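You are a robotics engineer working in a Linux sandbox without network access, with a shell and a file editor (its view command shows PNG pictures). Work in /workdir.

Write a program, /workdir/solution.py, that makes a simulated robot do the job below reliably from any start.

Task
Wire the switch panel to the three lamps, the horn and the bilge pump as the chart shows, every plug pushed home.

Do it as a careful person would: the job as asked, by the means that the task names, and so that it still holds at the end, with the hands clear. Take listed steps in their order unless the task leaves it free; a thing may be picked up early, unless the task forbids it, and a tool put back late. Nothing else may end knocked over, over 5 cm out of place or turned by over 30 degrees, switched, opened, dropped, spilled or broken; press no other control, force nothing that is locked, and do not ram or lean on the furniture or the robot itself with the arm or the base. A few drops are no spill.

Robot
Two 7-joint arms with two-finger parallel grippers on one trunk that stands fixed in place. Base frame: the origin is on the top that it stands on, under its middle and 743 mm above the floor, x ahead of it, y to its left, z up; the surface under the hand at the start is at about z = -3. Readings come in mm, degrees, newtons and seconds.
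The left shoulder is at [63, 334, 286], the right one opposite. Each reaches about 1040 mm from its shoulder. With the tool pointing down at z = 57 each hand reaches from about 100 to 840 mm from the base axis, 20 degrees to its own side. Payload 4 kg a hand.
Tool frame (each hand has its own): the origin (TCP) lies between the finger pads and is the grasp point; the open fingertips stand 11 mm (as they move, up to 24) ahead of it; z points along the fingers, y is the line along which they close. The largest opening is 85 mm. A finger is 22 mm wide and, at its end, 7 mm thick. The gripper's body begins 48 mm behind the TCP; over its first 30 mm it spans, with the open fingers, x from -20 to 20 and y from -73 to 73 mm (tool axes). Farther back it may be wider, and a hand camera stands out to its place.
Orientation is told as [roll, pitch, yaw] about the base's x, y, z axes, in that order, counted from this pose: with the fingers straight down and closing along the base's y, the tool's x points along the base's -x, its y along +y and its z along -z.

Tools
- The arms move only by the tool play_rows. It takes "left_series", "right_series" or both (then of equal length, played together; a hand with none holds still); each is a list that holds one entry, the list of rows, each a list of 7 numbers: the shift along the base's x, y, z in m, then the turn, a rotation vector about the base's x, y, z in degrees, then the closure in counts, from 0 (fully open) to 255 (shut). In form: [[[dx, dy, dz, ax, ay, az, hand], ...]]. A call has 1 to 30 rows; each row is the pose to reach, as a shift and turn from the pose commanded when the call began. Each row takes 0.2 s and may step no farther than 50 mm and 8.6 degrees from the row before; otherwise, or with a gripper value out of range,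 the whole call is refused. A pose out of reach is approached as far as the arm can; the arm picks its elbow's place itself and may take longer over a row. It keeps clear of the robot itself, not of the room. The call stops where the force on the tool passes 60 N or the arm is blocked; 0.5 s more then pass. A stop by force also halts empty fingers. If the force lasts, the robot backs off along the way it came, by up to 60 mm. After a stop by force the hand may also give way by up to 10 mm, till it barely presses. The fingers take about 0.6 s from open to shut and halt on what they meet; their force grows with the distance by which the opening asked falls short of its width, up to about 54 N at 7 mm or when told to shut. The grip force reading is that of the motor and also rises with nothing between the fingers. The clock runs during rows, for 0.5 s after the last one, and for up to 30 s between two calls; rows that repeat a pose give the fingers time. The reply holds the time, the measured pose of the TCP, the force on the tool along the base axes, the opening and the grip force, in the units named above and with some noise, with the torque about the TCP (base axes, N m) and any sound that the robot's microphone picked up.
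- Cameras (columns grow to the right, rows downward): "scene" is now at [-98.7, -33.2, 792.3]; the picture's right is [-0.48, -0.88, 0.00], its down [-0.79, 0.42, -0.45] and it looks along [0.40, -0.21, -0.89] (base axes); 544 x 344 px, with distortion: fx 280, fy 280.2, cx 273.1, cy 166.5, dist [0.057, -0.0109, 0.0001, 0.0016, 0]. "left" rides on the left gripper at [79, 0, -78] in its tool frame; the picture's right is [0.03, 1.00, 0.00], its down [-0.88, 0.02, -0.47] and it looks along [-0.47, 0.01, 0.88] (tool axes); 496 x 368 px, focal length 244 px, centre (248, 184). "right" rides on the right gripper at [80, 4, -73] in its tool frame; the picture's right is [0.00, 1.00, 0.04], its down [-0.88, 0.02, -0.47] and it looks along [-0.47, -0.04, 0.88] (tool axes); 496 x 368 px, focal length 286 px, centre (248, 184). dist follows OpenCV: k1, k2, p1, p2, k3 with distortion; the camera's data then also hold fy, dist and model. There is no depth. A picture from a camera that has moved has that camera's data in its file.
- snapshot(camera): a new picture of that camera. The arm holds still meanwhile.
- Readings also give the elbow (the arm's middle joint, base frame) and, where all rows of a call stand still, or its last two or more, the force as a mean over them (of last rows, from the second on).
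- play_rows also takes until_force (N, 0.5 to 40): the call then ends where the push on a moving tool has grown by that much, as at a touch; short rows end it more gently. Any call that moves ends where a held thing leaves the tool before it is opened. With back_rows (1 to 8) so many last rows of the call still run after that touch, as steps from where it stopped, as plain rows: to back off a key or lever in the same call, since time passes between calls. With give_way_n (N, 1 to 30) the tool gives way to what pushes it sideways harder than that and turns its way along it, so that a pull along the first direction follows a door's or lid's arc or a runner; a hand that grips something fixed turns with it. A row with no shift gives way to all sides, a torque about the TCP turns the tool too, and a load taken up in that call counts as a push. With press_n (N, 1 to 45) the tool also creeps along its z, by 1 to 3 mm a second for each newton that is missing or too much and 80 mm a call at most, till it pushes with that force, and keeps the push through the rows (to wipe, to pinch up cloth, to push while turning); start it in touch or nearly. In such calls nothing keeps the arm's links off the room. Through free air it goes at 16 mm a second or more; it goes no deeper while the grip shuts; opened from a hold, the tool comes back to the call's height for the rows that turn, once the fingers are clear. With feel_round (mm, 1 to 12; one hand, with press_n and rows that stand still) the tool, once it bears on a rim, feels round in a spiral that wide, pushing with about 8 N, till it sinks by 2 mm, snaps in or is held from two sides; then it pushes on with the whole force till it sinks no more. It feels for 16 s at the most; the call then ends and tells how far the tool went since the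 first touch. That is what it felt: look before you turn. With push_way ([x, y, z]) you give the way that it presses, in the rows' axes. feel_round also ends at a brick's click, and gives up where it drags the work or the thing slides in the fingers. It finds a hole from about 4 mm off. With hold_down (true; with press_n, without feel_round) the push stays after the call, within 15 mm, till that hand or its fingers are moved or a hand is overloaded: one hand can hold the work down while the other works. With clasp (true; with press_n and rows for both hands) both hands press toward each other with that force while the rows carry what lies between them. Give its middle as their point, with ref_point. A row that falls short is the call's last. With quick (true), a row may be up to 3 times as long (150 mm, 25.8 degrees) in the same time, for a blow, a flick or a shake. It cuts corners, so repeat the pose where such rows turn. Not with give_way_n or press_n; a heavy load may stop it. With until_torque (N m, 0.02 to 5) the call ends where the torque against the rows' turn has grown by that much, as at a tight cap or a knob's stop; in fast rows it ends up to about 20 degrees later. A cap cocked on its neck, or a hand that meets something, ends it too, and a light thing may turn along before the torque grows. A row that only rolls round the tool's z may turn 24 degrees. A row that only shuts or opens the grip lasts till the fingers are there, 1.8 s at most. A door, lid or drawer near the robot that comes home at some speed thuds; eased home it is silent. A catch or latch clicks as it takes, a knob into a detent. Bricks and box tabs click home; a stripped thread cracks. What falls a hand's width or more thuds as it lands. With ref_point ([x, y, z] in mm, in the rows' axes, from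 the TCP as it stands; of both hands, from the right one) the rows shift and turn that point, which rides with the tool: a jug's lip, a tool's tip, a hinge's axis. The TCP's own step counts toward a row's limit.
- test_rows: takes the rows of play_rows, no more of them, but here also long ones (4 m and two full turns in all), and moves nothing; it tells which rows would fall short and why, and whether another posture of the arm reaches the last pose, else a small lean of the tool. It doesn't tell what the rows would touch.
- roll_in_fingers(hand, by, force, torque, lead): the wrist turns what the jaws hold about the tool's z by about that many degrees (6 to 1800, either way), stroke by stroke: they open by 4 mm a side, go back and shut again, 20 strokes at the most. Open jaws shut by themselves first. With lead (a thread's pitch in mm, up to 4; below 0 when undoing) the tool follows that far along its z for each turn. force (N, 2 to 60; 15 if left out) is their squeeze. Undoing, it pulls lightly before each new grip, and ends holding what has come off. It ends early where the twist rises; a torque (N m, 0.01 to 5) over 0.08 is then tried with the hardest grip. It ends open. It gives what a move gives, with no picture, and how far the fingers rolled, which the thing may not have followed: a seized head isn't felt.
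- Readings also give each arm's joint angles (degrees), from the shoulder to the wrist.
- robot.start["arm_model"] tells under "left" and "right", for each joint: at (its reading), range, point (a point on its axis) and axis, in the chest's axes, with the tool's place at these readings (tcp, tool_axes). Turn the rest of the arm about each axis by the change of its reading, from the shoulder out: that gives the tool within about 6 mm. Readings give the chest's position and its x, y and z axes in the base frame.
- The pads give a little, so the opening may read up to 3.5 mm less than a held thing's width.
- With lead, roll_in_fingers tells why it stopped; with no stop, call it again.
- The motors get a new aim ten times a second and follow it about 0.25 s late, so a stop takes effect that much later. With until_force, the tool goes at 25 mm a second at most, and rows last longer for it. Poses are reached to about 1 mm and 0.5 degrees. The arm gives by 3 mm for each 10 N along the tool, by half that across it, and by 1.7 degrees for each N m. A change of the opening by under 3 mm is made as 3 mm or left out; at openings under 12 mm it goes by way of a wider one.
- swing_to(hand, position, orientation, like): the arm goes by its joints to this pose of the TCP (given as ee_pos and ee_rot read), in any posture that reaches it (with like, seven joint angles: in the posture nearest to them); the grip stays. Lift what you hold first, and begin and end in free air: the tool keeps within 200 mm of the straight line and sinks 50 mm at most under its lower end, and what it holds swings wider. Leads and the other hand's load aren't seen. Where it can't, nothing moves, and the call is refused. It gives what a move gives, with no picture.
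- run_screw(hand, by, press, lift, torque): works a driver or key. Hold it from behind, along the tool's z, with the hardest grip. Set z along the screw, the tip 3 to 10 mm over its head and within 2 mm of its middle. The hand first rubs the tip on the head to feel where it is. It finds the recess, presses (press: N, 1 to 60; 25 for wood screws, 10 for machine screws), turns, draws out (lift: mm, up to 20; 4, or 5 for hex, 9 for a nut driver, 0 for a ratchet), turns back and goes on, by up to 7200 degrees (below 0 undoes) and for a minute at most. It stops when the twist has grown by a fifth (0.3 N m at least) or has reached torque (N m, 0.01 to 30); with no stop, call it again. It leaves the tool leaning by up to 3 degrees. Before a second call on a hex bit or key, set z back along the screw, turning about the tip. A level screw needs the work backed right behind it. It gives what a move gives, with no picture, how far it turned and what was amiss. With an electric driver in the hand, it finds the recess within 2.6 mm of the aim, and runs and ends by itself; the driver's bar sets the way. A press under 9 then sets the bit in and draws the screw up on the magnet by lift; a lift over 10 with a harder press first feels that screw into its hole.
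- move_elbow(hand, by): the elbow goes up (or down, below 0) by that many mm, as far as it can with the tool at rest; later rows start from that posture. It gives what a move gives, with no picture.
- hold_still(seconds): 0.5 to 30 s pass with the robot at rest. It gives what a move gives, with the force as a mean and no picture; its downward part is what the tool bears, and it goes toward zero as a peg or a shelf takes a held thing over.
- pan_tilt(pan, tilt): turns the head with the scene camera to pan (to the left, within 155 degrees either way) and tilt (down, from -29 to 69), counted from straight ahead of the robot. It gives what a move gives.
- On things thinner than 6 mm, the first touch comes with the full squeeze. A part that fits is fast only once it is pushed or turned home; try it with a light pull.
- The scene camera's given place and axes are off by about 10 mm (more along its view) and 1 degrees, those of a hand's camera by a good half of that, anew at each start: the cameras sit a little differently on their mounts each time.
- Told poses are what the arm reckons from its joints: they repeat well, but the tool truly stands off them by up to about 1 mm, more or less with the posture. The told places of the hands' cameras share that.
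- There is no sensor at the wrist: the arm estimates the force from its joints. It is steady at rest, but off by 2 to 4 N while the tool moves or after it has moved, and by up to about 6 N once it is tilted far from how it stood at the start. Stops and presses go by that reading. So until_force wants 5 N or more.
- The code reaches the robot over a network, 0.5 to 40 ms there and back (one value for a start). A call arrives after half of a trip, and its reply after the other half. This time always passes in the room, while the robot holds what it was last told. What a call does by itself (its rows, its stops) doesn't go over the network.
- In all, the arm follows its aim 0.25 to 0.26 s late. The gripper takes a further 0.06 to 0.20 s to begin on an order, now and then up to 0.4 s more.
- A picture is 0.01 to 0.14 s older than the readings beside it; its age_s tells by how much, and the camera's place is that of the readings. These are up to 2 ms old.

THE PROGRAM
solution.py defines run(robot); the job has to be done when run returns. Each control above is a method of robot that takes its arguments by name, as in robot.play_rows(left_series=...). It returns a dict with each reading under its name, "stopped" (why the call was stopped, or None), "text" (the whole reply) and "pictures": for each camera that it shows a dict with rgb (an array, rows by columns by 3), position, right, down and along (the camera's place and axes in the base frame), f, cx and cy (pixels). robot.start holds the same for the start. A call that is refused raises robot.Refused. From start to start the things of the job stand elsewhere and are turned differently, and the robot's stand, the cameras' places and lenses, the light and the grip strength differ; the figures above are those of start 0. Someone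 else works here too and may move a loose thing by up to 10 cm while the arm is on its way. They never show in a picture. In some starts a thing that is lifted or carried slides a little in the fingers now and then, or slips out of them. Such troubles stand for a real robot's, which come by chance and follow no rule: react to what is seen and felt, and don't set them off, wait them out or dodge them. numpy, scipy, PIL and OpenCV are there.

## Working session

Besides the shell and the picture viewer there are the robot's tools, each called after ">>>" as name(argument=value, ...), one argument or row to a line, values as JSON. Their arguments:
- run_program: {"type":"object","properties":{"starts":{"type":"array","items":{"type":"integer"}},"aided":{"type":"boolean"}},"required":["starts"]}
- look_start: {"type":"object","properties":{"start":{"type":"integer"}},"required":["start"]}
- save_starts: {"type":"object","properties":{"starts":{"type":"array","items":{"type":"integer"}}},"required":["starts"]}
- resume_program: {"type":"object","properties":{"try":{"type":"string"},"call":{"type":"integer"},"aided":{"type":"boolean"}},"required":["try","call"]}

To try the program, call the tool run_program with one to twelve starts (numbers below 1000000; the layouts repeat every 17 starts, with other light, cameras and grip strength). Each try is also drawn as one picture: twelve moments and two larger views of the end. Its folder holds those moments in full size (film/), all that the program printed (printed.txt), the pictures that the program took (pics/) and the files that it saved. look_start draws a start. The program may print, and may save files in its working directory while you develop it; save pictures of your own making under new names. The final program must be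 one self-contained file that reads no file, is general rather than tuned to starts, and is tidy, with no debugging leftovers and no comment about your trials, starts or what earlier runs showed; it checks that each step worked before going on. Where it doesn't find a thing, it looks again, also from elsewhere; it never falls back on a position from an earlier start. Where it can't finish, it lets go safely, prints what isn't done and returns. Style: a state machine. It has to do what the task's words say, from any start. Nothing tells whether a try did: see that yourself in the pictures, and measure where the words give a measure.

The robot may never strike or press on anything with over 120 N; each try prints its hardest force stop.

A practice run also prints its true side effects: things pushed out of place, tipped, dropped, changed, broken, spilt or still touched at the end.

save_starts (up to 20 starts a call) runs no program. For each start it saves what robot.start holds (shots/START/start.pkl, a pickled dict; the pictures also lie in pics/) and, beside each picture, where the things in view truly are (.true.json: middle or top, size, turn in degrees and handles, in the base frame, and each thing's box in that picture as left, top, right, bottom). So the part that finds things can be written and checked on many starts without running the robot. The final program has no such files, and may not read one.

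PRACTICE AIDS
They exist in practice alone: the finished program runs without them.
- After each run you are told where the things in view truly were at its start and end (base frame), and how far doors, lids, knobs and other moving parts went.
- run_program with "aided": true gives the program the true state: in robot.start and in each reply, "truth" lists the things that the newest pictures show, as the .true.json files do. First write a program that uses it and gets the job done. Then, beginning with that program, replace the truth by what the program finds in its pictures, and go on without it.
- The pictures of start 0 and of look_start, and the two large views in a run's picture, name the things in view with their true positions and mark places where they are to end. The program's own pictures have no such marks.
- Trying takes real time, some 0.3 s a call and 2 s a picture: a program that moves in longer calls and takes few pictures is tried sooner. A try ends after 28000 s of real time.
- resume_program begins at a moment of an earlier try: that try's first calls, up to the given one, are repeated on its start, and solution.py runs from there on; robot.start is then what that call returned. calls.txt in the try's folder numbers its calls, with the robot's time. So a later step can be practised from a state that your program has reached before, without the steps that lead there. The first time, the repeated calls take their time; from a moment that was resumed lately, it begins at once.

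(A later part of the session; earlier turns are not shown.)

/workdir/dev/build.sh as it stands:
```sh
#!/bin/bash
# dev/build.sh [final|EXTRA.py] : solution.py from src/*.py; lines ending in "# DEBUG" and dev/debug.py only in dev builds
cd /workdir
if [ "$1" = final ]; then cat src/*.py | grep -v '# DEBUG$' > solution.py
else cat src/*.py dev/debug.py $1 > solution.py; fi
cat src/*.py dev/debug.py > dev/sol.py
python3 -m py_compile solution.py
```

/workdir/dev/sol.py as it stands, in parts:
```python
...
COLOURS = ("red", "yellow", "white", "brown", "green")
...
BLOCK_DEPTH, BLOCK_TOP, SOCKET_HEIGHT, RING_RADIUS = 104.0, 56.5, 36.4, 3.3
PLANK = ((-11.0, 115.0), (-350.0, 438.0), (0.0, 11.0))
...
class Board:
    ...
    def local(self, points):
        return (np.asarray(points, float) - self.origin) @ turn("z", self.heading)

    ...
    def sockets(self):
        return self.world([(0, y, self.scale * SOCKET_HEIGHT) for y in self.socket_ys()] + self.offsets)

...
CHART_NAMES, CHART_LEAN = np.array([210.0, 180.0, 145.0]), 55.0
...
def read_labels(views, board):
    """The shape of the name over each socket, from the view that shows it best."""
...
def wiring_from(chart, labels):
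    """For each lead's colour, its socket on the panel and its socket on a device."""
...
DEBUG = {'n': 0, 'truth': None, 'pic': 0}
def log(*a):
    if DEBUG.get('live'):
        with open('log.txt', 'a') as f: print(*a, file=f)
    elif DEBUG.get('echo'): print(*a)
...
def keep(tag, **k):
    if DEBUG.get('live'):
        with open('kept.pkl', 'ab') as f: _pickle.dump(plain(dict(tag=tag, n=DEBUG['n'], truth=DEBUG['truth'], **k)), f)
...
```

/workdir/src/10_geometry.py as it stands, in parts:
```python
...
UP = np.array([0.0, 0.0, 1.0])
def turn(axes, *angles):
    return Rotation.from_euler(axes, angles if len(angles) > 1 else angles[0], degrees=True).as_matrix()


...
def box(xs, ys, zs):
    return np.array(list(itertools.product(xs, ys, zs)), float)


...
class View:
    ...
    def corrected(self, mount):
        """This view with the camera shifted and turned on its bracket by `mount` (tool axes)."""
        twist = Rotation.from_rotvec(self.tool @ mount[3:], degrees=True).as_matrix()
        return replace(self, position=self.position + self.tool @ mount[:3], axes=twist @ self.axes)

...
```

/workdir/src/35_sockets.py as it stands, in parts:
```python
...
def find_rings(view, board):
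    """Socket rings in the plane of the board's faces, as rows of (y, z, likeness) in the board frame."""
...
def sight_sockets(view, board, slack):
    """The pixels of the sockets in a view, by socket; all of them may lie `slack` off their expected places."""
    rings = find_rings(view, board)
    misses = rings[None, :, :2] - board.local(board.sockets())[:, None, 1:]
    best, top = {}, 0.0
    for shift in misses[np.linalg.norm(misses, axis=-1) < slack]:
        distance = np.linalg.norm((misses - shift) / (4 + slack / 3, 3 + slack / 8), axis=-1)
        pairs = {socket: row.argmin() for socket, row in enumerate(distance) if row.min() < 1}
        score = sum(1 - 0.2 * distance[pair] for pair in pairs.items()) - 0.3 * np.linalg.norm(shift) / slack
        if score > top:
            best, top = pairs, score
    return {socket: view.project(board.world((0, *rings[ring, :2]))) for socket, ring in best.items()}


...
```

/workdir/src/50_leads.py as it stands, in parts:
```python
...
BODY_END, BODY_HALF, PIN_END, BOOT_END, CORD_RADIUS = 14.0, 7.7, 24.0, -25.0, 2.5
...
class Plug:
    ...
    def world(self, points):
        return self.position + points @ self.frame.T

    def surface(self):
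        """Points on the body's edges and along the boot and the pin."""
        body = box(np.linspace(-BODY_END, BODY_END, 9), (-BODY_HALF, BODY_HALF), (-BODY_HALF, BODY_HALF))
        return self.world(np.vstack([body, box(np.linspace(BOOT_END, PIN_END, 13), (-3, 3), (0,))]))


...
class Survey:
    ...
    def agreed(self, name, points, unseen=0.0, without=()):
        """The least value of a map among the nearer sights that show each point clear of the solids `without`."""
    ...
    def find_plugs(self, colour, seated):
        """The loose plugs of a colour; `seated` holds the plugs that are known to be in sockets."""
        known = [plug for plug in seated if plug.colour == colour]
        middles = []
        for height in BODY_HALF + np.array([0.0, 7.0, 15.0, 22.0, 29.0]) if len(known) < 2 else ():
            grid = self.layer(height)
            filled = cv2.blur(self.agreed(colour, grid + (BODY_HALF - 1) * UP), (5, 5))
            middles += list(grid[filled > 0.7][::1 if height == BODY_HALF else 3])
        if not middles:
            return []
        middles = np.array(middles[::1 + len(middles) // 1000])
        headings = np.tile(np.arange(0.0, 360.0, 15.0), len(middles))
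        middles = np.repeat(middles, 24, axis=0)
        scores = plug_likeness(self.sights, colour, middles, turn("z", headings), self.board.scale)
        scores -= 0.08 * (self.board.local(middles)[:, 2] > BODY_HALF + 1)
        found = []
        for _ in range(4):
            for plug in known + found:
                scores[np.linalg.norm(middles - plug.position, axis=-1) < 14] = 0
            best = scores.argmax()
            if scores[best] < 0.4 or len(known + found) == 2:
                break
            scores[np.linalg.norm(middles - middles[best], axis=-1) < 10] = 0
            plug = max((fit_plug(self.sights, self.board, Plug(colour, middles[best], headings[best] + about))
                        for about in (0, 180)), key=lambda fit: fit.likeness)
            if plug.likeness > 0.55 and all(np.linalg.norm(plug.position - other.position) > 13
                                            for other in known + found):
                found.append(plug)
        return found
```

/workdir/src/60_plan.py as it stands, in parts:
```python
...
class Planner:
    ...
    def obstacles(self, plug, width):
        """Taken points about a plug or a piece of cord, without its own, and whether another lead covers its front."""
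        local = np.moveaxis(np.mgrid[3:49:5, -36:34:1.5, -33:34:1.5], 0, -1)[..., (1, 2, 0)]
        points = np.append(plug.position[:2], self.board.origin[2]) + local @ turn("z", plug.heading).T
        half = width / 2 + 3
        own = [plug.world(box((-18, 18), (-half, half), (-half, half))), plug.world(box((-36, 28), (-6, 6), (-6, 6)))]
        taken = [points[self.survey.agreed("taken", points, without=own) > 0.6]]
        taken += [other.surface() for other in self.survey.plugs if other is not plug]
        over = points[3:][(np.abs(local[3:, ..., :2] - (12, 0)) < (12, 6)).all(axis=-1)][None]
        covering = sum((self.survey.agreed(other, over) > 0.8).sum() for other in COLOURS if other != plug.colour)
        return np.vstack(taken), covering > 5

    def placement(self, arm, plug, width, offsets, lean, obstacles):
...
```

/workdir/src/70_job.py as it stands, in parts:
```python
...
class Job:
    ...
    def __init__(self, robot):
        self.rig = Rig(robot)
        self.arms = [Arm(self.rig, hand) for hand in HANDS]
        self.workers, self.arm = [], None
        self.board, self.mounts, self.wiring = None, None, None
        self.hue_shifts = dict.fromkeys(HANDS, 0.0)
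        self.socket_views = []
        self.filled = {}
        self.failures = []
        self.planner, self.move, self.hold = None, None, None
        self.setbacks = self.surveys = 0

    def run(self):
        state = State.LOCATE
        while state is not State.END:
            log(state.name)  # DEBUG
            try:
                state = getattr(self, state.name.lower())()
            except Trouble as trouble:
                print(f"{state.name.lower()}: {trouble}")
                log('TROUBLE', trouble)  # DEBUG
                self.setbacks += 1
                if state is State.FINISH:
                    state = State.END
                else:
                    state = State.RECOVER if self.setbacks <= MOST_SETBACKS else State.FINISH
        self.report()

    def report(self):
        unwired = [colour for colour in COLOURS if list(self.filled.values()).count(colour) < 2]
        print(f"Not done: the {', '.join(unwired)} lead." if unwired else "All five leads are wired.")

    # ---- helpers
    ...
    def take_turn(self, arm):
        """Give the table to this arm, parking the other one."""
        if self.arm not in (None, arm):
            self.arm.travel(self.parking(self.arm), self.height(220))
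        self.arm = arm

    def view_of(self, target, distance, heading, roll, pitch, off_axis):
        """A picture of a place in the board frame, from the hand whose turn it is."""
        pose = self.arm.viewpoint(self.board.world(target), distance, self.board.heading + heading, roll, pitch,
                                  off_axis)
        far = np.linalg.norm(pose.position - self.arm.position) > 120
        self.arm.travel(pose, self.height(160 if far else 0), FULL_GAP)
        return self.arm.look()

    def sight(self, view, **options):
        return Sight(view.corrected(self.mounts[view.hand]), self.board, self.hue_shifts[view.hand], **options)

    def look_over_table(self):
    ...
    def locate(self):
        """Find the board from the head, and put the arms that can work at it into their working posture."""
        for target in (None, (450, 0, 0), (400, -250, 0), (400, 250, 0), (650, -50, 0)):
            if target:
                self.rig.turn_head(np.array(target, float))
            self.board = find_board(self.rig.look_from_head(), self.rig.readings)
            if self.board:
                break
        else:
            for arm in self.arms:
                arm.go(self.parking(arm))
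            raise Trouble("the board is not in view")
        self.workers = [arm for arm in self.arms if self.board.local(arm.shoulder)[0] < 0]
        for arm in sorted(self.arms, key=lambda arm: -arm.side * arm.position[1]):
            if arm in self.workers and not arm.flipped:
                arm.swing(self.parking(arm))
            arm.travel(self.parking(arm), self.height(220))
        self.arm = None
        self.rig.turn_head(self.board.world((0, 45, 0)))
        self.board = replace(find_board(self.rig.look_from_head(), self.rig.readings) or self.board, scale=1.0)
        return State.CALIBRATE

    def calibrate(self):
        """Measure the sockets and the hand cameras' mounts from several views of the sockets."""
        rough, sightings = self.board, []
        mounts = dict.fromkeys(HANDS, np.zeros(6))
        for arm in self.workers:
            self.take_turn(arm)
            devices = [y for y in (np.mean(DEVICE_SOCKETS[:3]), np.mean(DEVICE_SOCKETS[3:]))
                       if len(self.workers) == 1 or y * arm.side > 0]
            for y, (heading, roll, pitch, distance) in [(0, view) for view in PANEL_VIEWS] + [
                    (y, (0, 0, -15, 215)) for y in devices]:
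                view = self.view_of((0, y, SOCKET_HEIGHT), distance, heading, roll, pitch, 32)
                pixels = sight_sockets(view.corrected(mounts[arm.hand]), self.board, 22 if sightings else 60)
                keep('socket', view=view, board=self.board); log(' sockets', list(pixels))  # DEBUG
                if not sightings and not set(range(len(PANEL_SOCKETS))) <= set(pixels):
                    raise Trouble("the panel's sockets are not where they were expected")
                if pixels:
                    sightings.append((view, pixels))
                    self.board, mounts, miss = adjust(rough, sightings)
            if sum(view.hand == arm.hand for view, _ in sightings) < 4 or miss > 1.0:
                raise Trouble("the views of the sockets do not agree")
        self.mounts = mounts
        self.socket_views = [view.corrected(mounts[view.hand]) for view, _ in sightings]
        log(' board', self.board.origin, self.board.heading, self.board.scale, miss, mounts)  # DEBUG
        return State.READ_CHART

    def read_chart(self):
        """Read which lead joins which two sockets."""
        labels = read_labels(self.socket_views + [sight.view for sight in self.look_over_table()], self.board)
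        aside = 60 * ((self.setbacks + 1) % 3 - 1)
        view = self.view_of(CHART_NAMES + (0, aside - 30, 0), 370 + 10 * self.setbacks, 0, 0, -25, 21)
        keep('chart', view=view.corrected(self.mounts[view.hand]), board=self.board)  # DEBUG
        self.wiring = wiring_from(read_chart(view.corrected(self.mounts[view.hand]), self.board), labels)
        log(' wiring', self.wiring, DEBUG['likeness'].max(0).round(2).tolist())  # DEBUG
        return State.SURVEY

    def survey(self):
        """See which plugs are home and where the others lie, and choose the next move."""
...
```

```bash
cd /workdir && python3 - <<'E'
import re
def sub(f,a,b):
    s=open(f).read(); assert s.count(a)==1,(f,a,s.count(a)); open(f,'w').write(s.replace(a,b))
open('dev/ed.py','w').write('''def sub(f,a,b):
    f='/workdir/'+f if '/' in f else __import__('glob').glob('/workdir/src/'+f+'*')[0]
    s=open(f).read(); assert s.count(a)==1,(f,a[:60],s.count(a)); open(f,'w').write(s.replace(a,b))
''')
sub('src/35_sockets.py','''    rings = find_rings(view, board)
    misses = rings[None, :, :2] - board.local(board.sockets())[:, None, 1:]
    best, top = {}, 0.0
    for shift in misses[np.linalg.norm(misses, axis=-1) < slack]:
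        distance = np.linalg.norm((misses - shift) / (4 + slack / 3, 3 + slack / 8), axis=-1)
        pairs = {socket: row.argmin() for socket, row in enumerate(distance) if row.min() < 1}
        score = sum(1 - 0.2 * distance[pair] for pair in pairs.items()) - 0.3 * np.linalg.norm(shift) / slack
        if score > top:
            best, top = pairs, score
''','''    rings = find_rings(view, board)
    best, top = {}, 0.0
    for stretch in 1 + np.linspace(-1, 1, 11) * slack / 240:
        misses = rings[None, :, :2] - board.local(board.sockets())[:, None, 1:] * (stretch, 1)
        for shift in misses[np.linalg.norm(misses, axis=-1) < slack]:
            distance = np.linalg.norm((misses - shift) / (4 + slack / 6, 3 + slack / 10), axis=-1)
            pairs = {socket: row.argmin() for socket, row in enumerate(distance) if row.min() < 1}
            score = sum(1 - 0.2 * distance[pair] for pair in pairs.items()) - 0.3 * np.linalg.norm(shift) / slack
            if score > top:
                best, top = pairs, score
''')
sub('src/70_job.py','''                print(f"{state.name.lower()}: {trouble}")
''','''                self.last_trouble = trouble
''')
sub('src/70_job.py','''        self.setbacks = self.surveys = 0
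''','''        self.setbacks, self.surveys, self.last_trouble = 0, 0, None
''')
sub('src/70_job.py','''        print(f"Not done: the {', '.join(unwired)} lead." if unwired else "All five leads are wired.")
''','''        if unwired:
            print(f"Not wired: {', '.join(unwired)}. Last setback: {self.last_trouble}.")
        else:
            print("All five leads are wired.")
''')
sub('src/70_job.py','''        labels = read_labels(self.socket_views + [sight.view for sight in self.look_over_table()], self.board)
        aside = 60 * ((self.setbacks + 1) % 3 - 1)
        view = self.view_of(CHART_NAMES + (0, aside - 30, 0), 370 + 10 * self.setbacks, 0, 0, -25, 21)
        keep('chart', view=view.corrected(self.mounts[view.hand]), board=self.board)  # DEBUG
        self.wiring = wiring_from(read_chart(view.corrected(self.mounts[view.hand]), self.board), labels)
''','''        self.take_turn(self.workers[-1 - self.setbacks % len(self.workers)])
        aside = (self.setbacks + 1) % 3 - 1
        views = [self.view_of((13, y + 20 * aside, BLOCK_TOP), 260, 0, 0, 0, 15) for y in (285, 0, -240)]
        views.append(self.view_of(CHART_NAMES + (0, 60 * aside - 30, 0), 370 + 10 * self.setbacks, 0, 0, -25, 21))
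        *labels, chart = [view.corrected(self.mounts[view.hand]) for view in views]
        keep('chart', view=chart, labels=labels, board=self.board)  # DEBUG
        self.wiring = wiring_from(read_chart(chart, self.board), read_labels(labels, self.board))
''')
sub('src/70_job.py','''        self.socket_views = []
''','')
sub('src/70_job.py','''        self.socket_views = [view.corrected(mounts[view.hand]) for view, _ in sightings]
''','')
sub('src/70_job.py','''        self.workers = [arm for arm in self.arms if self.board.local(arm.shoulder)[0] < 0]
''','''        self.workers = [arm for arm in reversed(self.arms) if self.board.local(arm.shoulder)[0] < 0]
''')
sub('src/70_job.py','''                view = self.view_of((0, y, SOCKET_HEIGHT), distance, heading, roll, pitch, 32)
''','''                view = self.view_of((0, y, SOCKET_HEIGHT), distance + 25 * (self.setbacks % 3), heading, roll, pitch, 32)
''')
# plugs
sub('src/50_leads.py','''    def surface(self):
''','''    def solids(self, half):
        """The body, this wide to either side, and the line of its pin and boot, as generous convex solids."""
        return [self.world(box((-18, 18), (-half, half), (-half, half))), self.world(box((-36, 28), (-6, 6), (-6, 6)))]

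    def surface(self):
''')
sub('src/50_leads.py','''        found = []
        for _ in range(4):
            for plug in known + found:
                scores[np.linalg.norm(middles - plug.position, axis=-1) < 14] = 0
            best''','''        found = []

        def unexplained(points):
            bodies = [plug.solids(BODY_HALF + 1)[0] for plug in known + found]
            return self.agreed(colour, points[None] + (BODY_HALF - 1) * UP, without=bodies)[0] > 0.4

        for _ in range(4):
            scores *= unexplained(middles)
            best''')
sub('src/50_leads.py','''            if plug.likeness > 0.55 and all(np.linalg.norm(plug.position - other.position) > 13
                                            for other in known + found):
''','''            if plug.likeness > 0.55 and unexplained(plug.world(box((-8, 0, 8), (0,), (0,)))).sum() > 1:
''')
sub('src/60_plan.py','''        half = width / 2 + 3
        own = [plug.world(box((-18, 18), (-half, half), (-half, half))), plug.world(box((-36, 28), (-6, 6), (-6, 6)))]
        taken = [points[self.survey.agreed("taken", points, without=own) > 0.6]]
        taken += [other.surface() for other in self.survey.plugs if other is not plug]
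        over = points[3:][(np.abs(local[3:, ..., :2] - (12, 0)) < (12, 6)).all(axis=-1)][None]
        covering = sum((self.survey.agreed(other, over) > 0.8).sum() for other in COLOURS if other != plug.colour)
        return np.vstack(taken), covering > 5
''','''        own, others = plug.solids(width / 2 + 3), [other for other in self.survey.plugs if other is not plug]
        low, high = points[:3], points[3:]
        bodies = [other.solids(BODY_HALF + 1)[0] for other in others]
        taken = [low[self.survey.agreed("taken", low, without=own + bodies) > 0.6]] + [o.surface() for o in others]
        taken += [high[self.survey.agreed(colour, high) > 0.5] for colour in set(self.filled.values()) - {plug.colour}]
        over = points[2:][(np.abs(local[2:, ..., :2] - (12, 0)) < (12, 5)).all(axis=-1)]
        over = over[None, self.board.local(over)[:, 0] < PLANK[0][0] - 6]
        covering = sum((self.survey.agreed(other, over) > 0.8).sum() for other in COLOURS
                       if other != plug.colour and over.size)
        return np.vstack(taken), covering > 5
''')
E
dev/build.sh; cat dev/t_plan0.py; cat dev/t_plug.py | head -40
```

```text
import sys,pickle,time;sys.path.insert(0,'dev')
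from sol import *
import sol
from types import SimpleNamespace as NS
D=unplain(pickle.load(open('view/data7.pkl','rb')))
W={c:(i,i+5) for i,c in enumerate(COLOURS)}
for s,(b,K) in D.items():
    rig=Rig(NS(start=pickle.load(open(f'shots/{s}/start.pkl','rb'))));arms=[Arm(rig,h) for h in HANDS];arms=[a for a in arms if b.local(a.shoulder)[0]<0]
    O=[Sight(k['view'],b) for k in K if k['tag']=='over'];sh=hue_shift_of(O)
    for o in O:o.sort(sh)
    S=Survey(O,b,[]);t=time.time();P=Planner(S,arms,W,{},[]);m=P.next_move(arms[0]);print(s,'%.1fs'%(time.time()-t),sol._M(b,m))
    for p in S.plugs:
        M=[m for m in DEBUG['moves'] if m.grip.plug is p]
        if not M or min(m.grip.cost for m in M)>1.6:
            print('    ',sol._M(b,min(M,key=lambda m:m.grip.cost)) if M else 'none '+sol._P(b,p))
            for m in list(P.shifting_moves(p,P.obstacles(p,15.4),0))[:1]+sorted(P.tugging_moves(p.colour,p,0),key=lambda m:m.cost)[:1]:print('        ',sol._M(b,m))
import sys,pickle,time;sys.path.insert(0,'dev')
from sol import *
D=unplain(pickle.load(open('view/data7.pkl','rb')))
def err(p,T):
    t=min([t for t in T if t['name']==p.colour+' plug'],key=lambda t:np.linalg.norm(t['centre']-p.position))
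    return np.r_[(p.position-t['centre'])@turn('z',p.heading),wrap(p.heading-t['yaw']-90),p.pitch,p.likeness*10]
for s,(b,K) in D.items():
    t=time.time();O=[Sight(k['view'],b) for k in K if k['tag']=='over'];sh=hue_shift_of(O)
    for o in O:o.sort(sh)
    S=Survey(O,b,[]);T=K[1]['things'];E=np.array([err(p,T) for p in S.plugs])
    print(s,len(E),'%.1fs'%(time.time()-t),'min',E.min(0),'max',E.max(0))
    C=[]
    for k in K:
        if k['tag']=='close':
            t=k['plug'];p=min(S.plugs,key=lambda p:np.linalg.norm(t['centre']-p.position));C.append(err(fit_plug([Sight(k['view'],b,sh)]+O,b,p),T))
    C=np.array(C);print('   close   min',C.min(0),'max',C.max(0),'mean',C.mean(0))
```

```bash
cd /workdir && python3 dev/t_plug.py | grep -v close | cut -c1-140
```

```text
3 10 1.9s min [-1.6 -0.7 -0.4 -2.  -1.5  8.2] max [0.9 0.6 0.1 1.  0.  9.4]
4 10 1.8s min [-1.6 -0.1  0.6 -1.   0.   8.3] max [0.4 0.8 0.9 2.  0.  9.2]
5 10 1.9s min [-0.6  0.2 -0.3 -1.   0.   8.3] max [0.5 1.7 0.9 1.  0.  9. ]
6 10 2.0s min [-1.9 -0.6 -0.5 -3.  -1.5  8.6] max [0.2 0.8 0.  1.  0.  9.5]
8 10 1.9s min [-1.1 -0.3 -0.2 -3.   0.   8.3] max [1.2 1.5 0.3 2.  0.  8.9]
10 10 2.0s min [-1.7 -1.2 -0.3 -1.  -3.   8.6] max [-0.6  0.6  1.   2.   0.   9.2]
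14 10 2.0s min [-2.   0.2 -1.6 -2.  -1.5  8.1] max [ 1.2  1.2 -0.1  2.   0.8  9. ]
1003 10 2.2s min [-0.5 -1.  -0.5 -2.  -1.5  8.2] max [0.9 0.9 0.5 2.  0.  9.3]
```

>>> run_program(
  starts=[1,10,4],
  aided=true,
)

```text
start 1: the program ran to its end; ended at 1190 s after 673 calls; force stops 0; side effects: none; picture: runs/010_start1/film.png
truly, at the start (base frame, mm): red lead middle [287.0, 215.0, 2.0]; red plug middle [383.0, 262.0, 7.0], turned -81.0 degrees; red plug middle [393.0, 198.0, 7.0], turned -81.0 degrees; yellow lead middle [180.0, 334.0, 2.0]; yellow plug middle [286.0, 364.0, 7.0], turned -94.0 degrees; yellow plug middle [277.0, 303.0, 7.0], turned -77.0 degrees; white lead middle [259.0, -71.0, 2.0]; white plug middle [356.0, -16.0, 7.0], turned -70.0 degrees; white plug middle [353.0, -62.0, 7.0], turned -62.0 degrees; brown lead middle [224.0, -210.0, 2.0]; brown plug middle [343.0, -178.0, 7.0], turned -84.0 degrees; brown plug middle [303.0, -270.0, 7.0], turned -104.0 degrees; green lead middle [235.0, 104.0, 2.0]; green plug middle [356.0, 121.0, 7.0], turned -92.0 degrees; green plug middle [306.0, 33.0, 7.0], turned -121.0 degrees; wiring chart middle [654.0, 102.0, 148.0], turned -90.0 degrees
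truly, at the end (base frame, mm): red lead middle [347.0, 280.0, 20.0]; red plug middle [420.0, 417.0, 36.0], turned -87.0 degrees; red plug middle [418.0, 141.0, 36.0], turned -94.0 degrees; yellow lead middle [333.0, 211.0, 22.0]; yellow plug middle [419.0, 327.0, 36.0], turned -87.0 degrees; yellow plug middle [417.0, 93.0, 36.0], turned -93.0 degrees; white lead middle [333.0, 122.0, 20.0]; white plug middle [418.0, 237.0, 36.0], turned -87.0 degrees; white plug middle [417.0, 43.0, 36.0], turned -89.0 degrees; brown lead middle [319.0, -80.0, 21.0]; brown plug middle [417.0, -5.0, 37.0], turned -90.0 degrees; brown plug middle [416.0, -151.0, 36.0], turned -91.0 degrees; green lead middle [325.0, -23.0, 14.0]; green plug middle [348.0, -53.0, 9.0], turned 116.0 degrees; green plug middle [387.0, -116.0, 8.0], turned -86.0 degrees
Not wired: brown, green. Last setback: the brown plug did not go home.

start 10: the program ran to its end; ended at 1044 s after 565 calls; force stops 0; side effects: none; picture: runs/010_start10/film.png
truly, at the start (base frame, mm): red lead middle [208.0, 155.0, 3.0]; red plug middle [300.0, 99.0, 6.0], turned -134.0 degrees; red plug middle [267.0, 72.0, 5.0], turned -128.0 degrees; yellow lead middle [269.0, 212.0, 1.0]; yellow plug middle [359.0, 243.0, 5.0], turned -91.0 degrees; yellow plug middle [377.0, 210.0, 5.0], turned -75.0 degrees; white lead middle [241.0, -110.0, 1.0]; white plug middle [355.0, -92.0, 5.0], turned -97.0 degrees; white plug middle [328.0, -175.0, 5.0], turned -109.0 degrees; brown lead middle [267.0, -277.0, 1.0]; brown plug middle [375.0, -257.0, 5.0], turned -100.0 degrees; brown plug middle [354.0, -359.0, 5.0], turned -121.0 degrees; green lead middle [272.0, 11.0, 1.0]; green plug middle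 [380.0, 24.0, 5.0], turned -102.0 degrees; green plug middle [367.0, -38.0, 5.0], turned -102.0 degrees; wiring chart middle [666.0, -45.0, 161.0], turned -92.0 degrees
truly, at the end (base frame, mm): red lead middle [297.0, 56.0, 16.0]; red plug middle [396.0, 99.0, 6.0], turned -85.0 degrees; red plug middle [401.0, 21.0, 38.0], turned -93.0 degrees; yellow lead middle [322.0, 93.0, 16.0]; yellow plug middle [410.0, 207.0, 37.0], turned -92.0 degrees; yellow plug middle [399.0, -27.0, 35.0], turned -95.0 degrees; white lead middle [289.0, 105.0, 14.0]; white plug middle [406.0, 118.0, 38.0], turned -95.0 degrees; white plug middle [348.0, -1.0, 6.0], turned -140.0 degrees; brown lead middle [292.0, -186.0, 13.0]; brown plug middle [397.0, -126.0, 36.0], turned -93.0 degrees; brown plug middle [383.0, -268.0, 29.0], turned -102.0 degrees; green lead middle [326.0, -254.0, 41.0]; green plug middle [384.0, -367.0, 36.0], turned -93.0 degrees; green plug middle [391.0, -175.0, 37.0], turned -172.0 degrees
Not wired: red, yellow, white, brown, green. Last setback: the red plug did not go home.

start 4: the program ran to its end; ended at 918 s after 554 calls; force stops 0; side effects: none; picture: runs/010_start4/film.png
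truly, at the start (base frame, mm): red lead middle [646.0, 227.0, -4.0]; red plug middle [719.0, 143.0, 0.0], turned -164.0 degrees; red plug middle [586.0, 112.0, 0.0], turned 164.0 degrees; yellow lead middle [754.0, 263.0, -4.0]; yellow plug middle [805.0, 190.0, 0.0], turned -161.0 degrees; yellow plug middle [759.0, 143.0, 0.0], turned -170.0 degrees; white lead middle [341.0, 106.0, -4.0]; white plug middle [404.0, 5.0, 0.0], turned -160.0 degrees; white plug middle [331.0, 13.0, 0.0], turned -160.0 degrees; brown lead middle [211.0, 114.0, -4.0]; brown plug middle [250.0, 8.0, 0.0], turned -173.0 degrees; brown plug middle [195.0, 17.0, 0.0], turned -170.0 degrees; green lead middle [413.0, 192.0, -4.0]; green plug middle [510.0, 125.0, 0.0], turned -138.0 degrees; green plug middle [454.0, 112.0, 0.0], turned -127.0 degrees; wiring chart middle [605.0, -220.0, 142.0], turned -167.0 degrees
truly, at the end (base frame, mm): red lead middle [608.0, 214.0, -4.0]; red plug middle [703.0, 137.0, 0.0], turned -141.0 degrees; red plug middle [594.0, 106.0, 0.0], turned -166.0 degrees; yellow lead middle [754.0, 263.0, -4.0]; yellow plug middle [805.0, 190.0, 0.0], turned -161.0 degrees; yellow plug middle [759.0, 143.0, 0.0], turned -170.0 degrees; white lead middle [547.0, 113.0, 14.0]; white plug middle [672.0, 51.0, 29.0], turned -165.0 degrees; white plug middle [484.0, 3.0, 30.0], turned -166.0 degrees; brown lead middle [344.0, 69.0, 17.0]; brown plug middle [438.0, -9.0, 29.0], turned -165.0 degrees; brown plug middle [295.0, -43.0, 31.0], turned -169.0 degrees; green lead middle [275.0, 46.0, 29.0]; green plug middle [392.0, -18.0, 35.0], turned -165.0 degrees; green plug middle [203.0, -69.0, 31.0], turned -167.0 degrees; wiring chart middle [605.0, -220.0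, 142.0], turned -167.0 degrees
Not wired: red, yellow, brown, green. Last setback: the left hand did not get there.
```

View /workdir/runs/010_start1/film.png

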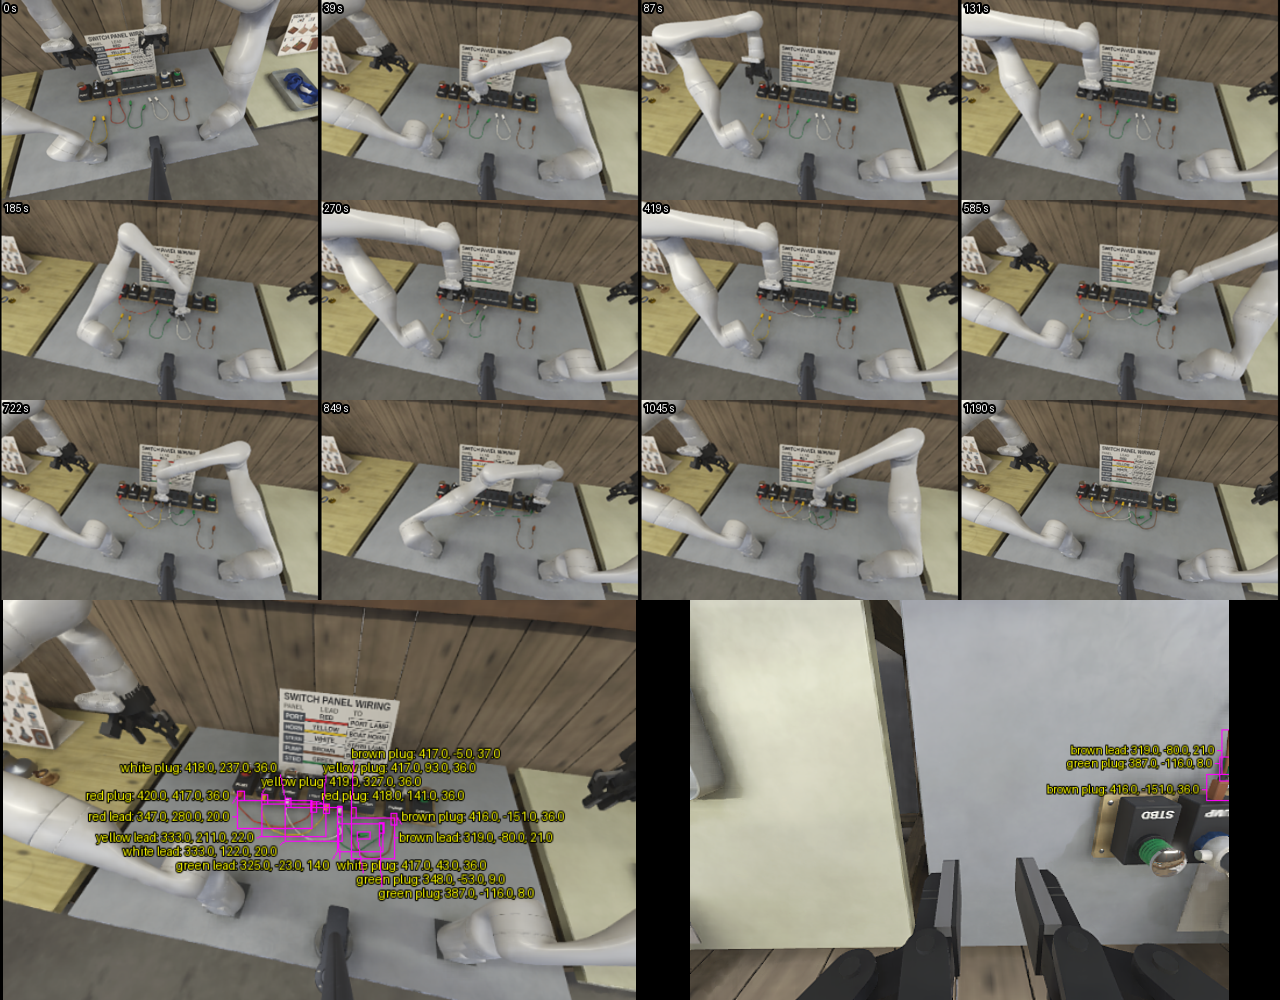

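```bash
cd /workdir && cat > dev/ev.sh <<'E'
#!/bin/bash
# dev/ev.sh RUN : one line per move
grep -E '^ MOVE|^TROUBLE|^ held|^ way left|^ wiring' runs/$1/log.txt | sed -E 's/^ held.*seen (dx [^ ]* L[^ ]*) *(true-est (\[[^]]*\]))?.*/ \1 \3/; s/^ way left ([^ ]*) \{.*/ \1>/; s/^ way left//; s/^TROUBLE (the )?/ !/; s/ +/ /g' | tr -d '\n' | sed 's/ MOVE /\n/g'; echo
E
chmod +x dev/ev.sh; dev/ev.sh 010_start1 | cut -c1-230 | head -30
```

```text
 wiring {'red': (0, 5), 'yellow': (1, 6), 'white': (2, 7), 'brown': (3, 8), 'green': (4, 9)} [0.96, 0.95, 0.92, 0.96, 0.96, 0.98, 0.95, 0.94, 0.97, 0.98]
0.9 l r(-41,154,8 h9 p0 L0.88) w16 a-4 g30 r0 p0 c0.5 -> 0 dx -1.5 L0.84 [ 0.5 -0.3 -1.9] 9.8> 2.5 snap
-4.5 l r(-51,215,8 h21 p0 L0.87) w16 a-4 g30 r0 p0 c0.5 -> 5 dx 0.2 L0.84 [ 2.2 -0.5 -1.2] 11.1> 3.2 snap
1.0 l w(-77,-61,8 h21 p0 L0.89) w16 a-4 g30 r0 p0 c0.6 -> 7 dx -1.7 L0.38 [ 1. -0.7 -0.7] 10.3> 2.9 snap
-4.4 l w(-100,-24,9 h-57 p3 L0.89) w16 a-4 g30 r0 p3 c0.6 -> 2 dx -1.0 L0.40 [-1.2 -0.7 0.8] 8.4> 4.0> 3.4  !white plug did not go home
-3.7 l w(-26,30,8 h-33 p0 L0.91) w16 a-12 g30 r4 p-5 c1.3 -> 2 dx -1.3 L0.32 [ 1. -0.4 -1. ] 9.9> 2.4 snap
0.8 l g(-77,77,8 h-3 p-1 L0.89) w16 a-4 g30 r0 p-1 c0.6 -> 4 dx -1.3 L0.73 [ 0.5 -0.7 -1. ] 10.6> 5.7> 5.3  !green plug did not go home
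0.8 l g(-104,-104,8 h-65 p0 L0.90) w16 a-4 g30 r0 p0 c0.6 -> 9 dx -0.2 L0.66 [ 0. -0.8 -1.7] 10.6> 5.7> 5.3  !green plug did not go home
0.6 l g(-20,-94,39 h-10 p0 L0.86) w16 a-4 g30 r0 p0 c0.6 -> 4 dx -2.5 L0.65 [ 0. -0.5 -2.5] 7.4> 5.1> 4.7  !green plug did not go home
0.5 r g(-20,-287,39 h-12 p0 L0.85) w16 a-4 g30 r0 p0 c0.5 -> 9 dx 0.0 L0.43 [-0.4 -0.2 -2. ] 7.1> 7.4> 5.5  !green plug did not go home
0.6 r g(-54,-238,9 h-31 p2 L0.79) w16 a-4 g30 r0 p2 c0.5 -> 9 dx 1.3 L0.49 [-1.8 0. 1.7] 8.4> 4.2> 3.6  !green plug did not go home !right hand did not get there
0.6 r g(-28,-212,9 h-7 p0 L0.86) w16 a-4 g30 r0 p0 c0.6 -> 9 dx 1.0 L0.54 [0.4 0.1 0.3] 10.2> 5.7> 5.1  !green plug did not go home !right hand did not get there
0.8 r g(-35,-87,9 h-30 p0 L0.81) w16 a-4 g30 r0 p-5 c0.8 -> 4 !fingers closed to 21.7 mm, not on the green lead alone
0.7 r g(-27,-173,9 h15 p2 L0.86) w16 a-4 g27 r0 p2 c0.6 -> 9 dx 0.2 L0.53 [-0.7 -0.2 0.6] 8.3> 4.4> 4.1  !green plug did not go home !right hand did not get there
0.9 r y(-157,259,8 h13 p0 L0.84) w16 a-4 g30 r0 p0 c0.7 -> 1 dx -1.5 L0.83 [ 0.6 -0.1 -0.4] 9.9> 2.1 snap
-3.6 r y(-137,259,8 h73 p0 L0.87) w16 a-4 g25 r0 p0 c1.1 -> 6 dx -1.3 L0.74 [ 0.1 0.4 -0.4] 10.4> 2.3 snap
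1.4 l g(-41,-94,8 h-41 p0 L0.82) w16 a-4 g30 r0 p-5 c1.4 -> 4 !fingers closed to 21.7 mm, not on the green lead alone
2.0 l g(-28,-180,8 h6 p0 L0.85) w16 a-4 g30 r0 p0 c1.9 -> 9 dx -0.2 L0.55 [-0.3 -0.1 0.5] 10.1> 5.7> 5.0  !green plug did not go home
3.0 l g(-32,-89,9 h-32 p0 L0.83) w16 a-12 g25 r0 p-5 c3.0 -> 4 dx -1.7 L0.81 [ 0.6 -0.5 -1.5] 10.8> 5.7> 5.3  !green plug did not go home
1.4 r g(-19,-95,38 h-7 p0 L0.87) w16 a0 g30 r0 p0 c1.4 -> 4 !socket is out of reach with this hold
1.0 r b(-88,-216,8 h9 p0 L0.82) w16 a-4 g30 r0 p0 c0.5 -> 3 dx 0.2 L0.61 [ 0.9 -0.2 -0.8] 9.9> 5.5> 5.2  !brown plug did not go home
0.8 r b(-124,-219,8 h-62 p0 L0.82) w16 a-4 g30 r0 p0 c0.5 -> 8 dx 0.2 L0.63 [ 1.3 0.1 -1.4] 10.7> 3.1 snap
-4.4 r b(-18,-50,35 h0 p0 L0.86) w16 a-4 g30 r0 p0 c0.6 -> 3 dx -1.5 L0.52 [-0.5 0.9 1.8] 4.3> 3.4> 3.0  !brown plug did not go home
-3.6 l b(-15,-48,37 h2 p0 L0.83) w16 a0 g30 r0 p0 c1.4 -> 3 dx 2.0 L0.51 [-0.5 -0.3 0. ] 1.2> 1.1> 0.5  !left hand did not get there
-2.4 l b(-16,-49,38 h2 p0 L0.85) w16 a-12 g30 r0 p0 c2.6 -> 3 dx 1.5 L0.52 [ 0.5 0.2 -0.7] 2.2> 1.7> 1.4  !left hand did not get there !left hand did not get there !left hand did not get there !left hand did not get there !left ha
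-1.1 r b(-15,-49,37 h2 p-2 L0.82) w16 a0 g30 r0 p-2 c3.9 -> 3 dx -1.0 L0.55 [ 0. 0.5 -0.5] 1.6> 1.5> 1.6  !right hand did not get there
-1.2 r b(-16,-49,41 h0 p-2 L0.88) w16 a-4 g30 r0 p-2 c3.8 -> 3 dx -1.3 L0.49 [ 2.8 0.3 -4.5] 4.3> 4.4> 4.0  !brown plug did not go home
```

```bash
cd /workdir && cat > dev/mv.py <<'E'
import sys,re
# dev/mv.py RUN N [FROMSTATE] : compact calls of the N-th move
t=open(f'runs/{sys.argv[1]}/log.txt').read().split(' MOVE')[int(sys.argv[2])]
if len(sys.argv)>3: t=t[t.index(sys.argv[3]):]
t=t.split('SURVEY')[0] if len(sys.argv)<5 else t
t=re.sub(r"play_ | q [-\d,]+ sw -?\d+|[\[\]',]","",t) if len(sys.argv)<5 else re.sub(r"play_ |[\[\]']","",t)
print(re.sub(' +',' ',t))
E
python3 dev/mv.py 010_start1 1 INSERT;python3 dev/mv.py 010_start1 6 INSERT; python3 dev/mv.py 010_start1 10 INSERT; grep -m3 -n -i "press_n" runs/010_start1/calls.txt | cut -c1-400
```

```text
INSERT
 held -3.7 -0. 18.4 seen dx -1.5 L0.84 true-est 0.5 -0.3 -1.9 yaw 0 tilt 89
 #68 t117.5 l 406.0 140.0 54.7 -0.1 0.1 -0.4 F -1.2 0.5 -0.5 g 15.7 until_force stopped in row 6 (left hand): the force on the tool changed by as much as was asked; the commanded pose now li 
 way left 9.8 {feel_round: 4}
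 #69 t123.2 l 414.6 140.6 57.5 0.2 4.0 -0.3 F -1.1 -0.2 -0.9 g 15.7 press_n push_way feel_round stopped in row 11 (left hand): it sank and bears again or is held from two sides; the commanded pose is now t {the left tool went since the first touch: 8.8 0.5 2.9 heard: snap}
 way left 2.5 snap
RELEASE
 #70 t124.3 l 414.6 140.6 57.4 0.2 4.0 -0.3 F 0.0 -0.2 -1.1 g 24.5 
 #71 t125.6 l 419.2 140.3 115.4 0.2 4.0 -0.3 F -1.1 1.5 -0.9 g 24.5 
 seated 0 red 0.89 1.5

INSERT
 held -4.1 -0. 18.6 seen dx -1.3 L0.73 true-est 0.5 -0.7 -1. yaw 0 tilt 89
 #194 t341.1 l 403.7 -53.4 54.6 0.1 0.2 -0.2 F -1.6 0.4 -1.0 g 15.7 until_force stopped in row 7 (left hand): the force on the tool changed by as much as was asked; the commanded pose now li 
 way left 10.6 {feel_round: 4}
 #195 t351.2 l 411.6 -52.5 60.2 0.6 9.4 -1.1 F -1.0 2.2 0.0 g 15.7 press_n push_way feel_round stopped in row 11 (left hand): it sank and bears again or is held from two sides; the commanded pose is now t {the left tool went since the first touch: 7.4 0.6 5.1}
 way left 5.7 {}
 #196 t353.9 l 413.2 -52.7 61.2 1.3 12.9 -1.7 F -36.4 14.6 8.0 g 15.7 press_n push_way 
 way left 5.3 
TROUBLE the green plug did not go home
RECOVER
 #197 t356.0 l 411.6 -52.7 60.0 0.6 9.5 -1.2 F -2.6 1.7 0.3 g 15.7 until_force 
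LAY_DOWN
 #198 t357.0 l 410.8 -52.1 60.3 0.6 9.7 -1.3 F -1.6 1.0 -0.3 g 15.7 until_force stopped in row 1 (left hand): the force on the tool changed by as much as was asked; the commanded pose now li 
 #199 t358.1 l 412.4 -52.0 60.4 0.6 9.7 -1.3 F 0.8 1.3 0.3 g 24.5 
 #200 t359.4 l 422.6 -53.5 118.0 0.6 9.7 -1.2 F 0.1 0.8 0.5 g 24.5 

INSERT
 held -3.8 -0. 17.9 seen dx 1.3 L0.49 true-est -1.8 0. 1.7 yaw -1 tilt 79
 #295 t543.2 r 405.1 -246.2 54.2 0.0 0.2 -0.2 F -3.0 -0.1 -0.2 g 15.7 until_force stopped in row 8 (right hand): the force on the tool changed by as much as was asked; the commanded pose now l 
 way left 8.4 {feel_round: 4}
 #296 t551.4 r 412.2 -245.0 60.3 -2.6 9.2 -1.5 F -3.5 0.3 1.9 g 15.7 press_n push_way feel_round stopped in row 11 (right hand): it sank and bears again or is held from two sides; the commanded pose is now {the right tool went since the first touch: 6.8 1.2 5.9}
 way left 4.2 {}
 #297 t554.1 r 413.6 -245.3 61.1 -2.9 11.9 -1.1 F -39.4 -3.7 11.5 g 15.7 press_n push_way 
 way left 3.6 
TROUBLE the green plug did not go home
RECOVER
 #298 t556.2 r 402.9 -245.1 60.6 -2.5 9.2 -1.4 F -0.9 -0.8 1.6 g 15.7 until_force 
LAY_DOWN
 #299 t557.7 r 394.5 -244.8 83.5 -2.7 10.2 -1.1 F -0.8 0.3 -0.1 g 15.7 until_force 
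 #300 t559.0 r 394.6 -244.7 83.4 -2.7 10.1 -1.2 F -0.8 -0.2 -0.2 g 24.8 
 #301 t560.3 r 405.5 -242.7 140.2 -2.8 10.6 -1.3 F -0.8 -1.8 -1.7 g 24.8 
TROUBLE the right hand did not get there
RECOVER
```

```bash
cd /workdir && sed -n 192,198p runs/010_start1/calls.txt | cut -c1-200; cat > dev/x1.py <<'E'
def run(robot):
    def rows(R,**k):
        r=robot.play_rows(left_series=[[[a/1000,b/1000,c/1000,d,e,f,255] for a,b,c,d,e,f in R]],**k)
        print(r['clock'],r['left_ee_pos'],r['left_ee_rot'],r['left_contact_force'],r['left_moment'],r.get('heard'),r['stopped'],r.get('the left tool went since the first touch'))
        return r
    s=robot.start;print(s['left_ee_pos'],s['left_ee_rot'])
    rows([(0,0,0,0,0,0)]*3,press_n=38,feel_round=4,push_way=[1,0,0],ref_point=[28,0,-18.6])
    rows([(0,0,0,0,0,0)]*6,press_n=42,push_way=[1,0,0],ref_point=[28,0,-18.6])
    rows([(0,0,0,0,0,0)]*2)
E
dev/build.sh dev/x1.py
```

```text
192 339.1 s play_rows
193 339.1 s snapshot
194 341.1 s play_rows
195 351.2 s play_rows
196 353.9 s play_rows
197 356.0 s play_rows
198 357.0 s play_rows
```

>>> resume_program(
  try="010_start1",
  call=194,
)

```text
start 1: the program ran to its end; ended at 361 s after 3 calls; force stops 0; side effects: wire green lead a is still touched; picture: runs/011_start1/film.png
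truly, at the start (base frame, mm): red lead middle [287.0, 215.0, 2.0]; red plug middle [383.0, 262.0, 7.0], turned -81.0 degrees; red plug middle [393.0, 198.0, 7.0], turned -81.0 degrees; yellow lead middle [180.0, 334.0, 2.0]; yellow plug middle [286.0, 364.0, 7.0], turned -94.0 degrees; yellow plug middle [277.0, 303.0, 7.0], turned -77.0 degrees; white lead middle [259.0, -71.0, 2.0]; white plug middle [356.0, -16.0, 7.0], turned -70.0 degrees; white plug middle [353.0, -62.0, 7.0], turned -62.0 degrees; brown lead middle [224.0, -210.0, 2.0]; brown plug middle [343.0, -178.0, 7.0], turned -84.0 degrees; brown plug middle [303.0, -270.0, 7.0], turned -104.0 degrees; green lead middle [235.0, 104.0, 2.0]; green plug middle [356.0, 121.0, 7.0], turned -92.0 degrees; green plug middle [306.0, 33.0, 7.0], turned -121.0 degrees; wiring chart middle [654.0, 102.0, 148.0], turned -90.0 degrees
truly, at the end (base frame, mm): red lead middle [346.0, 280.0, 22.0]; red plug middle [420.0, 417.0, 36.0], turned -87.0 degrees; red plug middle [418.0, 141.0, 36.0], turned -94.0 degrees; yellow lead middle [180.0, 334.0, 2.0]; yellow plug middle [286.0, 364.0, 7.0], turned -94.0 degrees; yellow plug middle [277.0, 303.0, 7.0], turned -77.0 degrees; white lead middle [324.0, 136.0, 24.0]; white plug middle [418.0, 237.0, 36.0], turned -87.0 degrees; white plug middle [417.0, 44.0, 36.0], turned -91.0 degrees; brown lead middle [224.0, -210.0, 2.0]; brown plug middle [343.0, -178.0, 7.0], turned -84.0 degrees; brown plug middle [303.0, -270.0, 7.0], turned -104.0 degrees; green lead middle [312.0, 16.0, 20.0]; green plug middle [408.0, -51.0, 41.0], turned -90.0 degrees; green plug middle [329.0, -59.0, 7.0], turned -152.0 degrees; wiring chart middle [654.0, 102.0, 148.0], turned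 -90.0 degrees
[403.6, -53.2, 54.7] [0.1, 0.2, -0.2]
358.2 [403.5, -49.4, 59.8] [-1.1, 0.9, -0.6] [-7.5, -0.6, -5.1] [-0.17, 0.57, -0.19] None None [-0.9, 4.0, 4.5]
359.9 [404.4, -50.0, 61.1] [-0.6, 3.9, -0.1] [-32.7, 8.5, 4.6] [-0.23, 0.63, 0.12] None None None
360.8 [404.4, -50.1, 61.1] [-0.6, 3.9, -0.1] [-32.7, 8.5, 4.4] [-0.25, 0.6, 0.12] None None None
```

```bash
cd /workdir && cat > dev/x1.py <<'E'
def run(robot):
    def tip(r): return np.array(r['left_ee_pos'])+turn('xyz',*r['left_ee_rot'])@(28,0,-18.6)
    def rows(R,**k):
        r=robot.play_rows(left_series=[[[a/1000,b/1000,c/1000,d,e,f,255] for a,b,c,d,e,f in R]],**k)
        print(r['clock'],tip(r),r['left_ee_rot'],r['left_contact_force'],r['left_moment'],r.get('heard'),r['stopped'],r.get('the left tool went since the first touch'))
        return r
    s=robot.start;print(tip(s),s['left_ee_rot'])
    r=rows([(0,0,0,0,0,0)]*3,press_n=8,feel_round=4,push_way=[1,0,0])
    a,b,c=r['left_ee_rot']
    r=rows([(0,0,0,-a,-b-2,-c)]*2,ref_point=[24,0,-18.6])
    rows([(0,0,0,0,0,0)]*6,press_n=25,push_way=[1,0,0])
    rows([(0,0,0,0,0,0)]*6,press_n=42,push_way=[1,0,0])
    rows([(0,0,0,0,0,0)]*2)
E
dev/build.sh dev/x1.py
```

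```text
(no output)
```

>>> resume_program(
  try="010_start1",
  call=194,
)

```text
start 1: the program ran to its end; ended at 363 s after 5 calls; force stops 0; side effects: wire green lead a is still touched; picture: runs/012_start1/film.png
truly, at the start (base frame, mm): red lead middle [287.0, 215.0, 2.0]; red plug middle [383.0, 262.0, 7.0], turned -81.0 degrees; red plug middle [393.0, 198.0, 7.0], turned -81.0 degrees; yellow lead middle [180.0, 334.0, 2.0]; yellow plug middle [286.0, 364.0, 7.0], turned -94.0 degrees; yellow plug middle [277.0, 303.0, 7.0], turned -77.0 degrees; white lead middle [259.0, -71.0, 2.0]; white plug middle [356.0, -16.0, 7.0], turned -70.0 degrees; white plug middle [353.0, -62.0, 7.0], turned -62.0 degrees; brown lead middle [224.0, -210.0, 2.0]; brown plug middle [343.0, -178.0, 7.0], turned -84.0 degrees; brown plug middle [303.0, -270.0, 7.0], turned -104.0 degrees; green lead middle [235.0, 104.0, 2.0]; green plug middle [356.0, 121.0, 7.0], turned -92.0 degrees; green plug middle [306.0, 33.0, 7.0], turned -121.0 degrees; wiring chart middle [654.0, 102.0, 148.0], turned -90.0 degrees
truly, at the end (base frame, mm): red lead middle [346.0, 280.0, 22.0]; red plug middle [418.0, 141.0, 36.0], turned -94.0 degrees; yellow lead middle [180.0, 334.0, 2.0]; yellow plug middle [286.0, 364.0, 7.0], turned -94.0 degrees; yellow plug middle [277.0, 303.0, 7.0], turned -77.0 degrees; white lead middle [325.0, 135.0, 23.0]; white plug middle [418.0, 237.0, 36.0], turned -87.0 degrees; white plug middle [417.0, 44.0, 36.0], turned -91.0 degrees; brown lead middle [224.0, -210.0, 2.0]; brown plug middle [343.0, -178.0, 7.0], turned -84.0 degrees; brown plug middle [303.0, -270.0, 7.0], turned -104.0 degrees; green lead middle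 [313.0, 14.0, 18.0]; green plug middle [409.0, -55.0, 37.0], turned -89.0 degrees; green plug middle [329.0, -59.0, 7.0], turned -154.0 degrees; wiring chart middle [654.0, 102.0, 148.0], turned -90.0 degrees
[431.5 -53.3  36. ] [0.1, 0.2, -0.2]
358.2 [432.2 -54.2  36.9] [-2.5, 0.6, -0.8] [-5.1, 1.2, -0.1] [-0.24, 0.54, -0.11] None None [0.1, 0.1, 0.6]
359.1 [432.3 -53.9  36.8] [-0.1, -2.2, -0.2] [-7.8, 1.8, 0.5] [-0.08, 0.04, 0.07] None None None
360.8 [432.3 -54.   37.1] [0.6, -1.0, -0.3] [-26.1, 7.9, 7.2] [-0.15, 0.49, 0.08] None None None
362.5 [432.7 -54.   37. ] [0.6, 1.9, 1.1] [-32.4, 10.6, 10.6] [-0.14, 0.57, 0.21] None None None
363.4 [432.7 -54.1  37. ] [0.6, 1.9, 1.1] [-32.1, 10.5, 10.5] [-0.12, 0.58, 0.2] None None None
```

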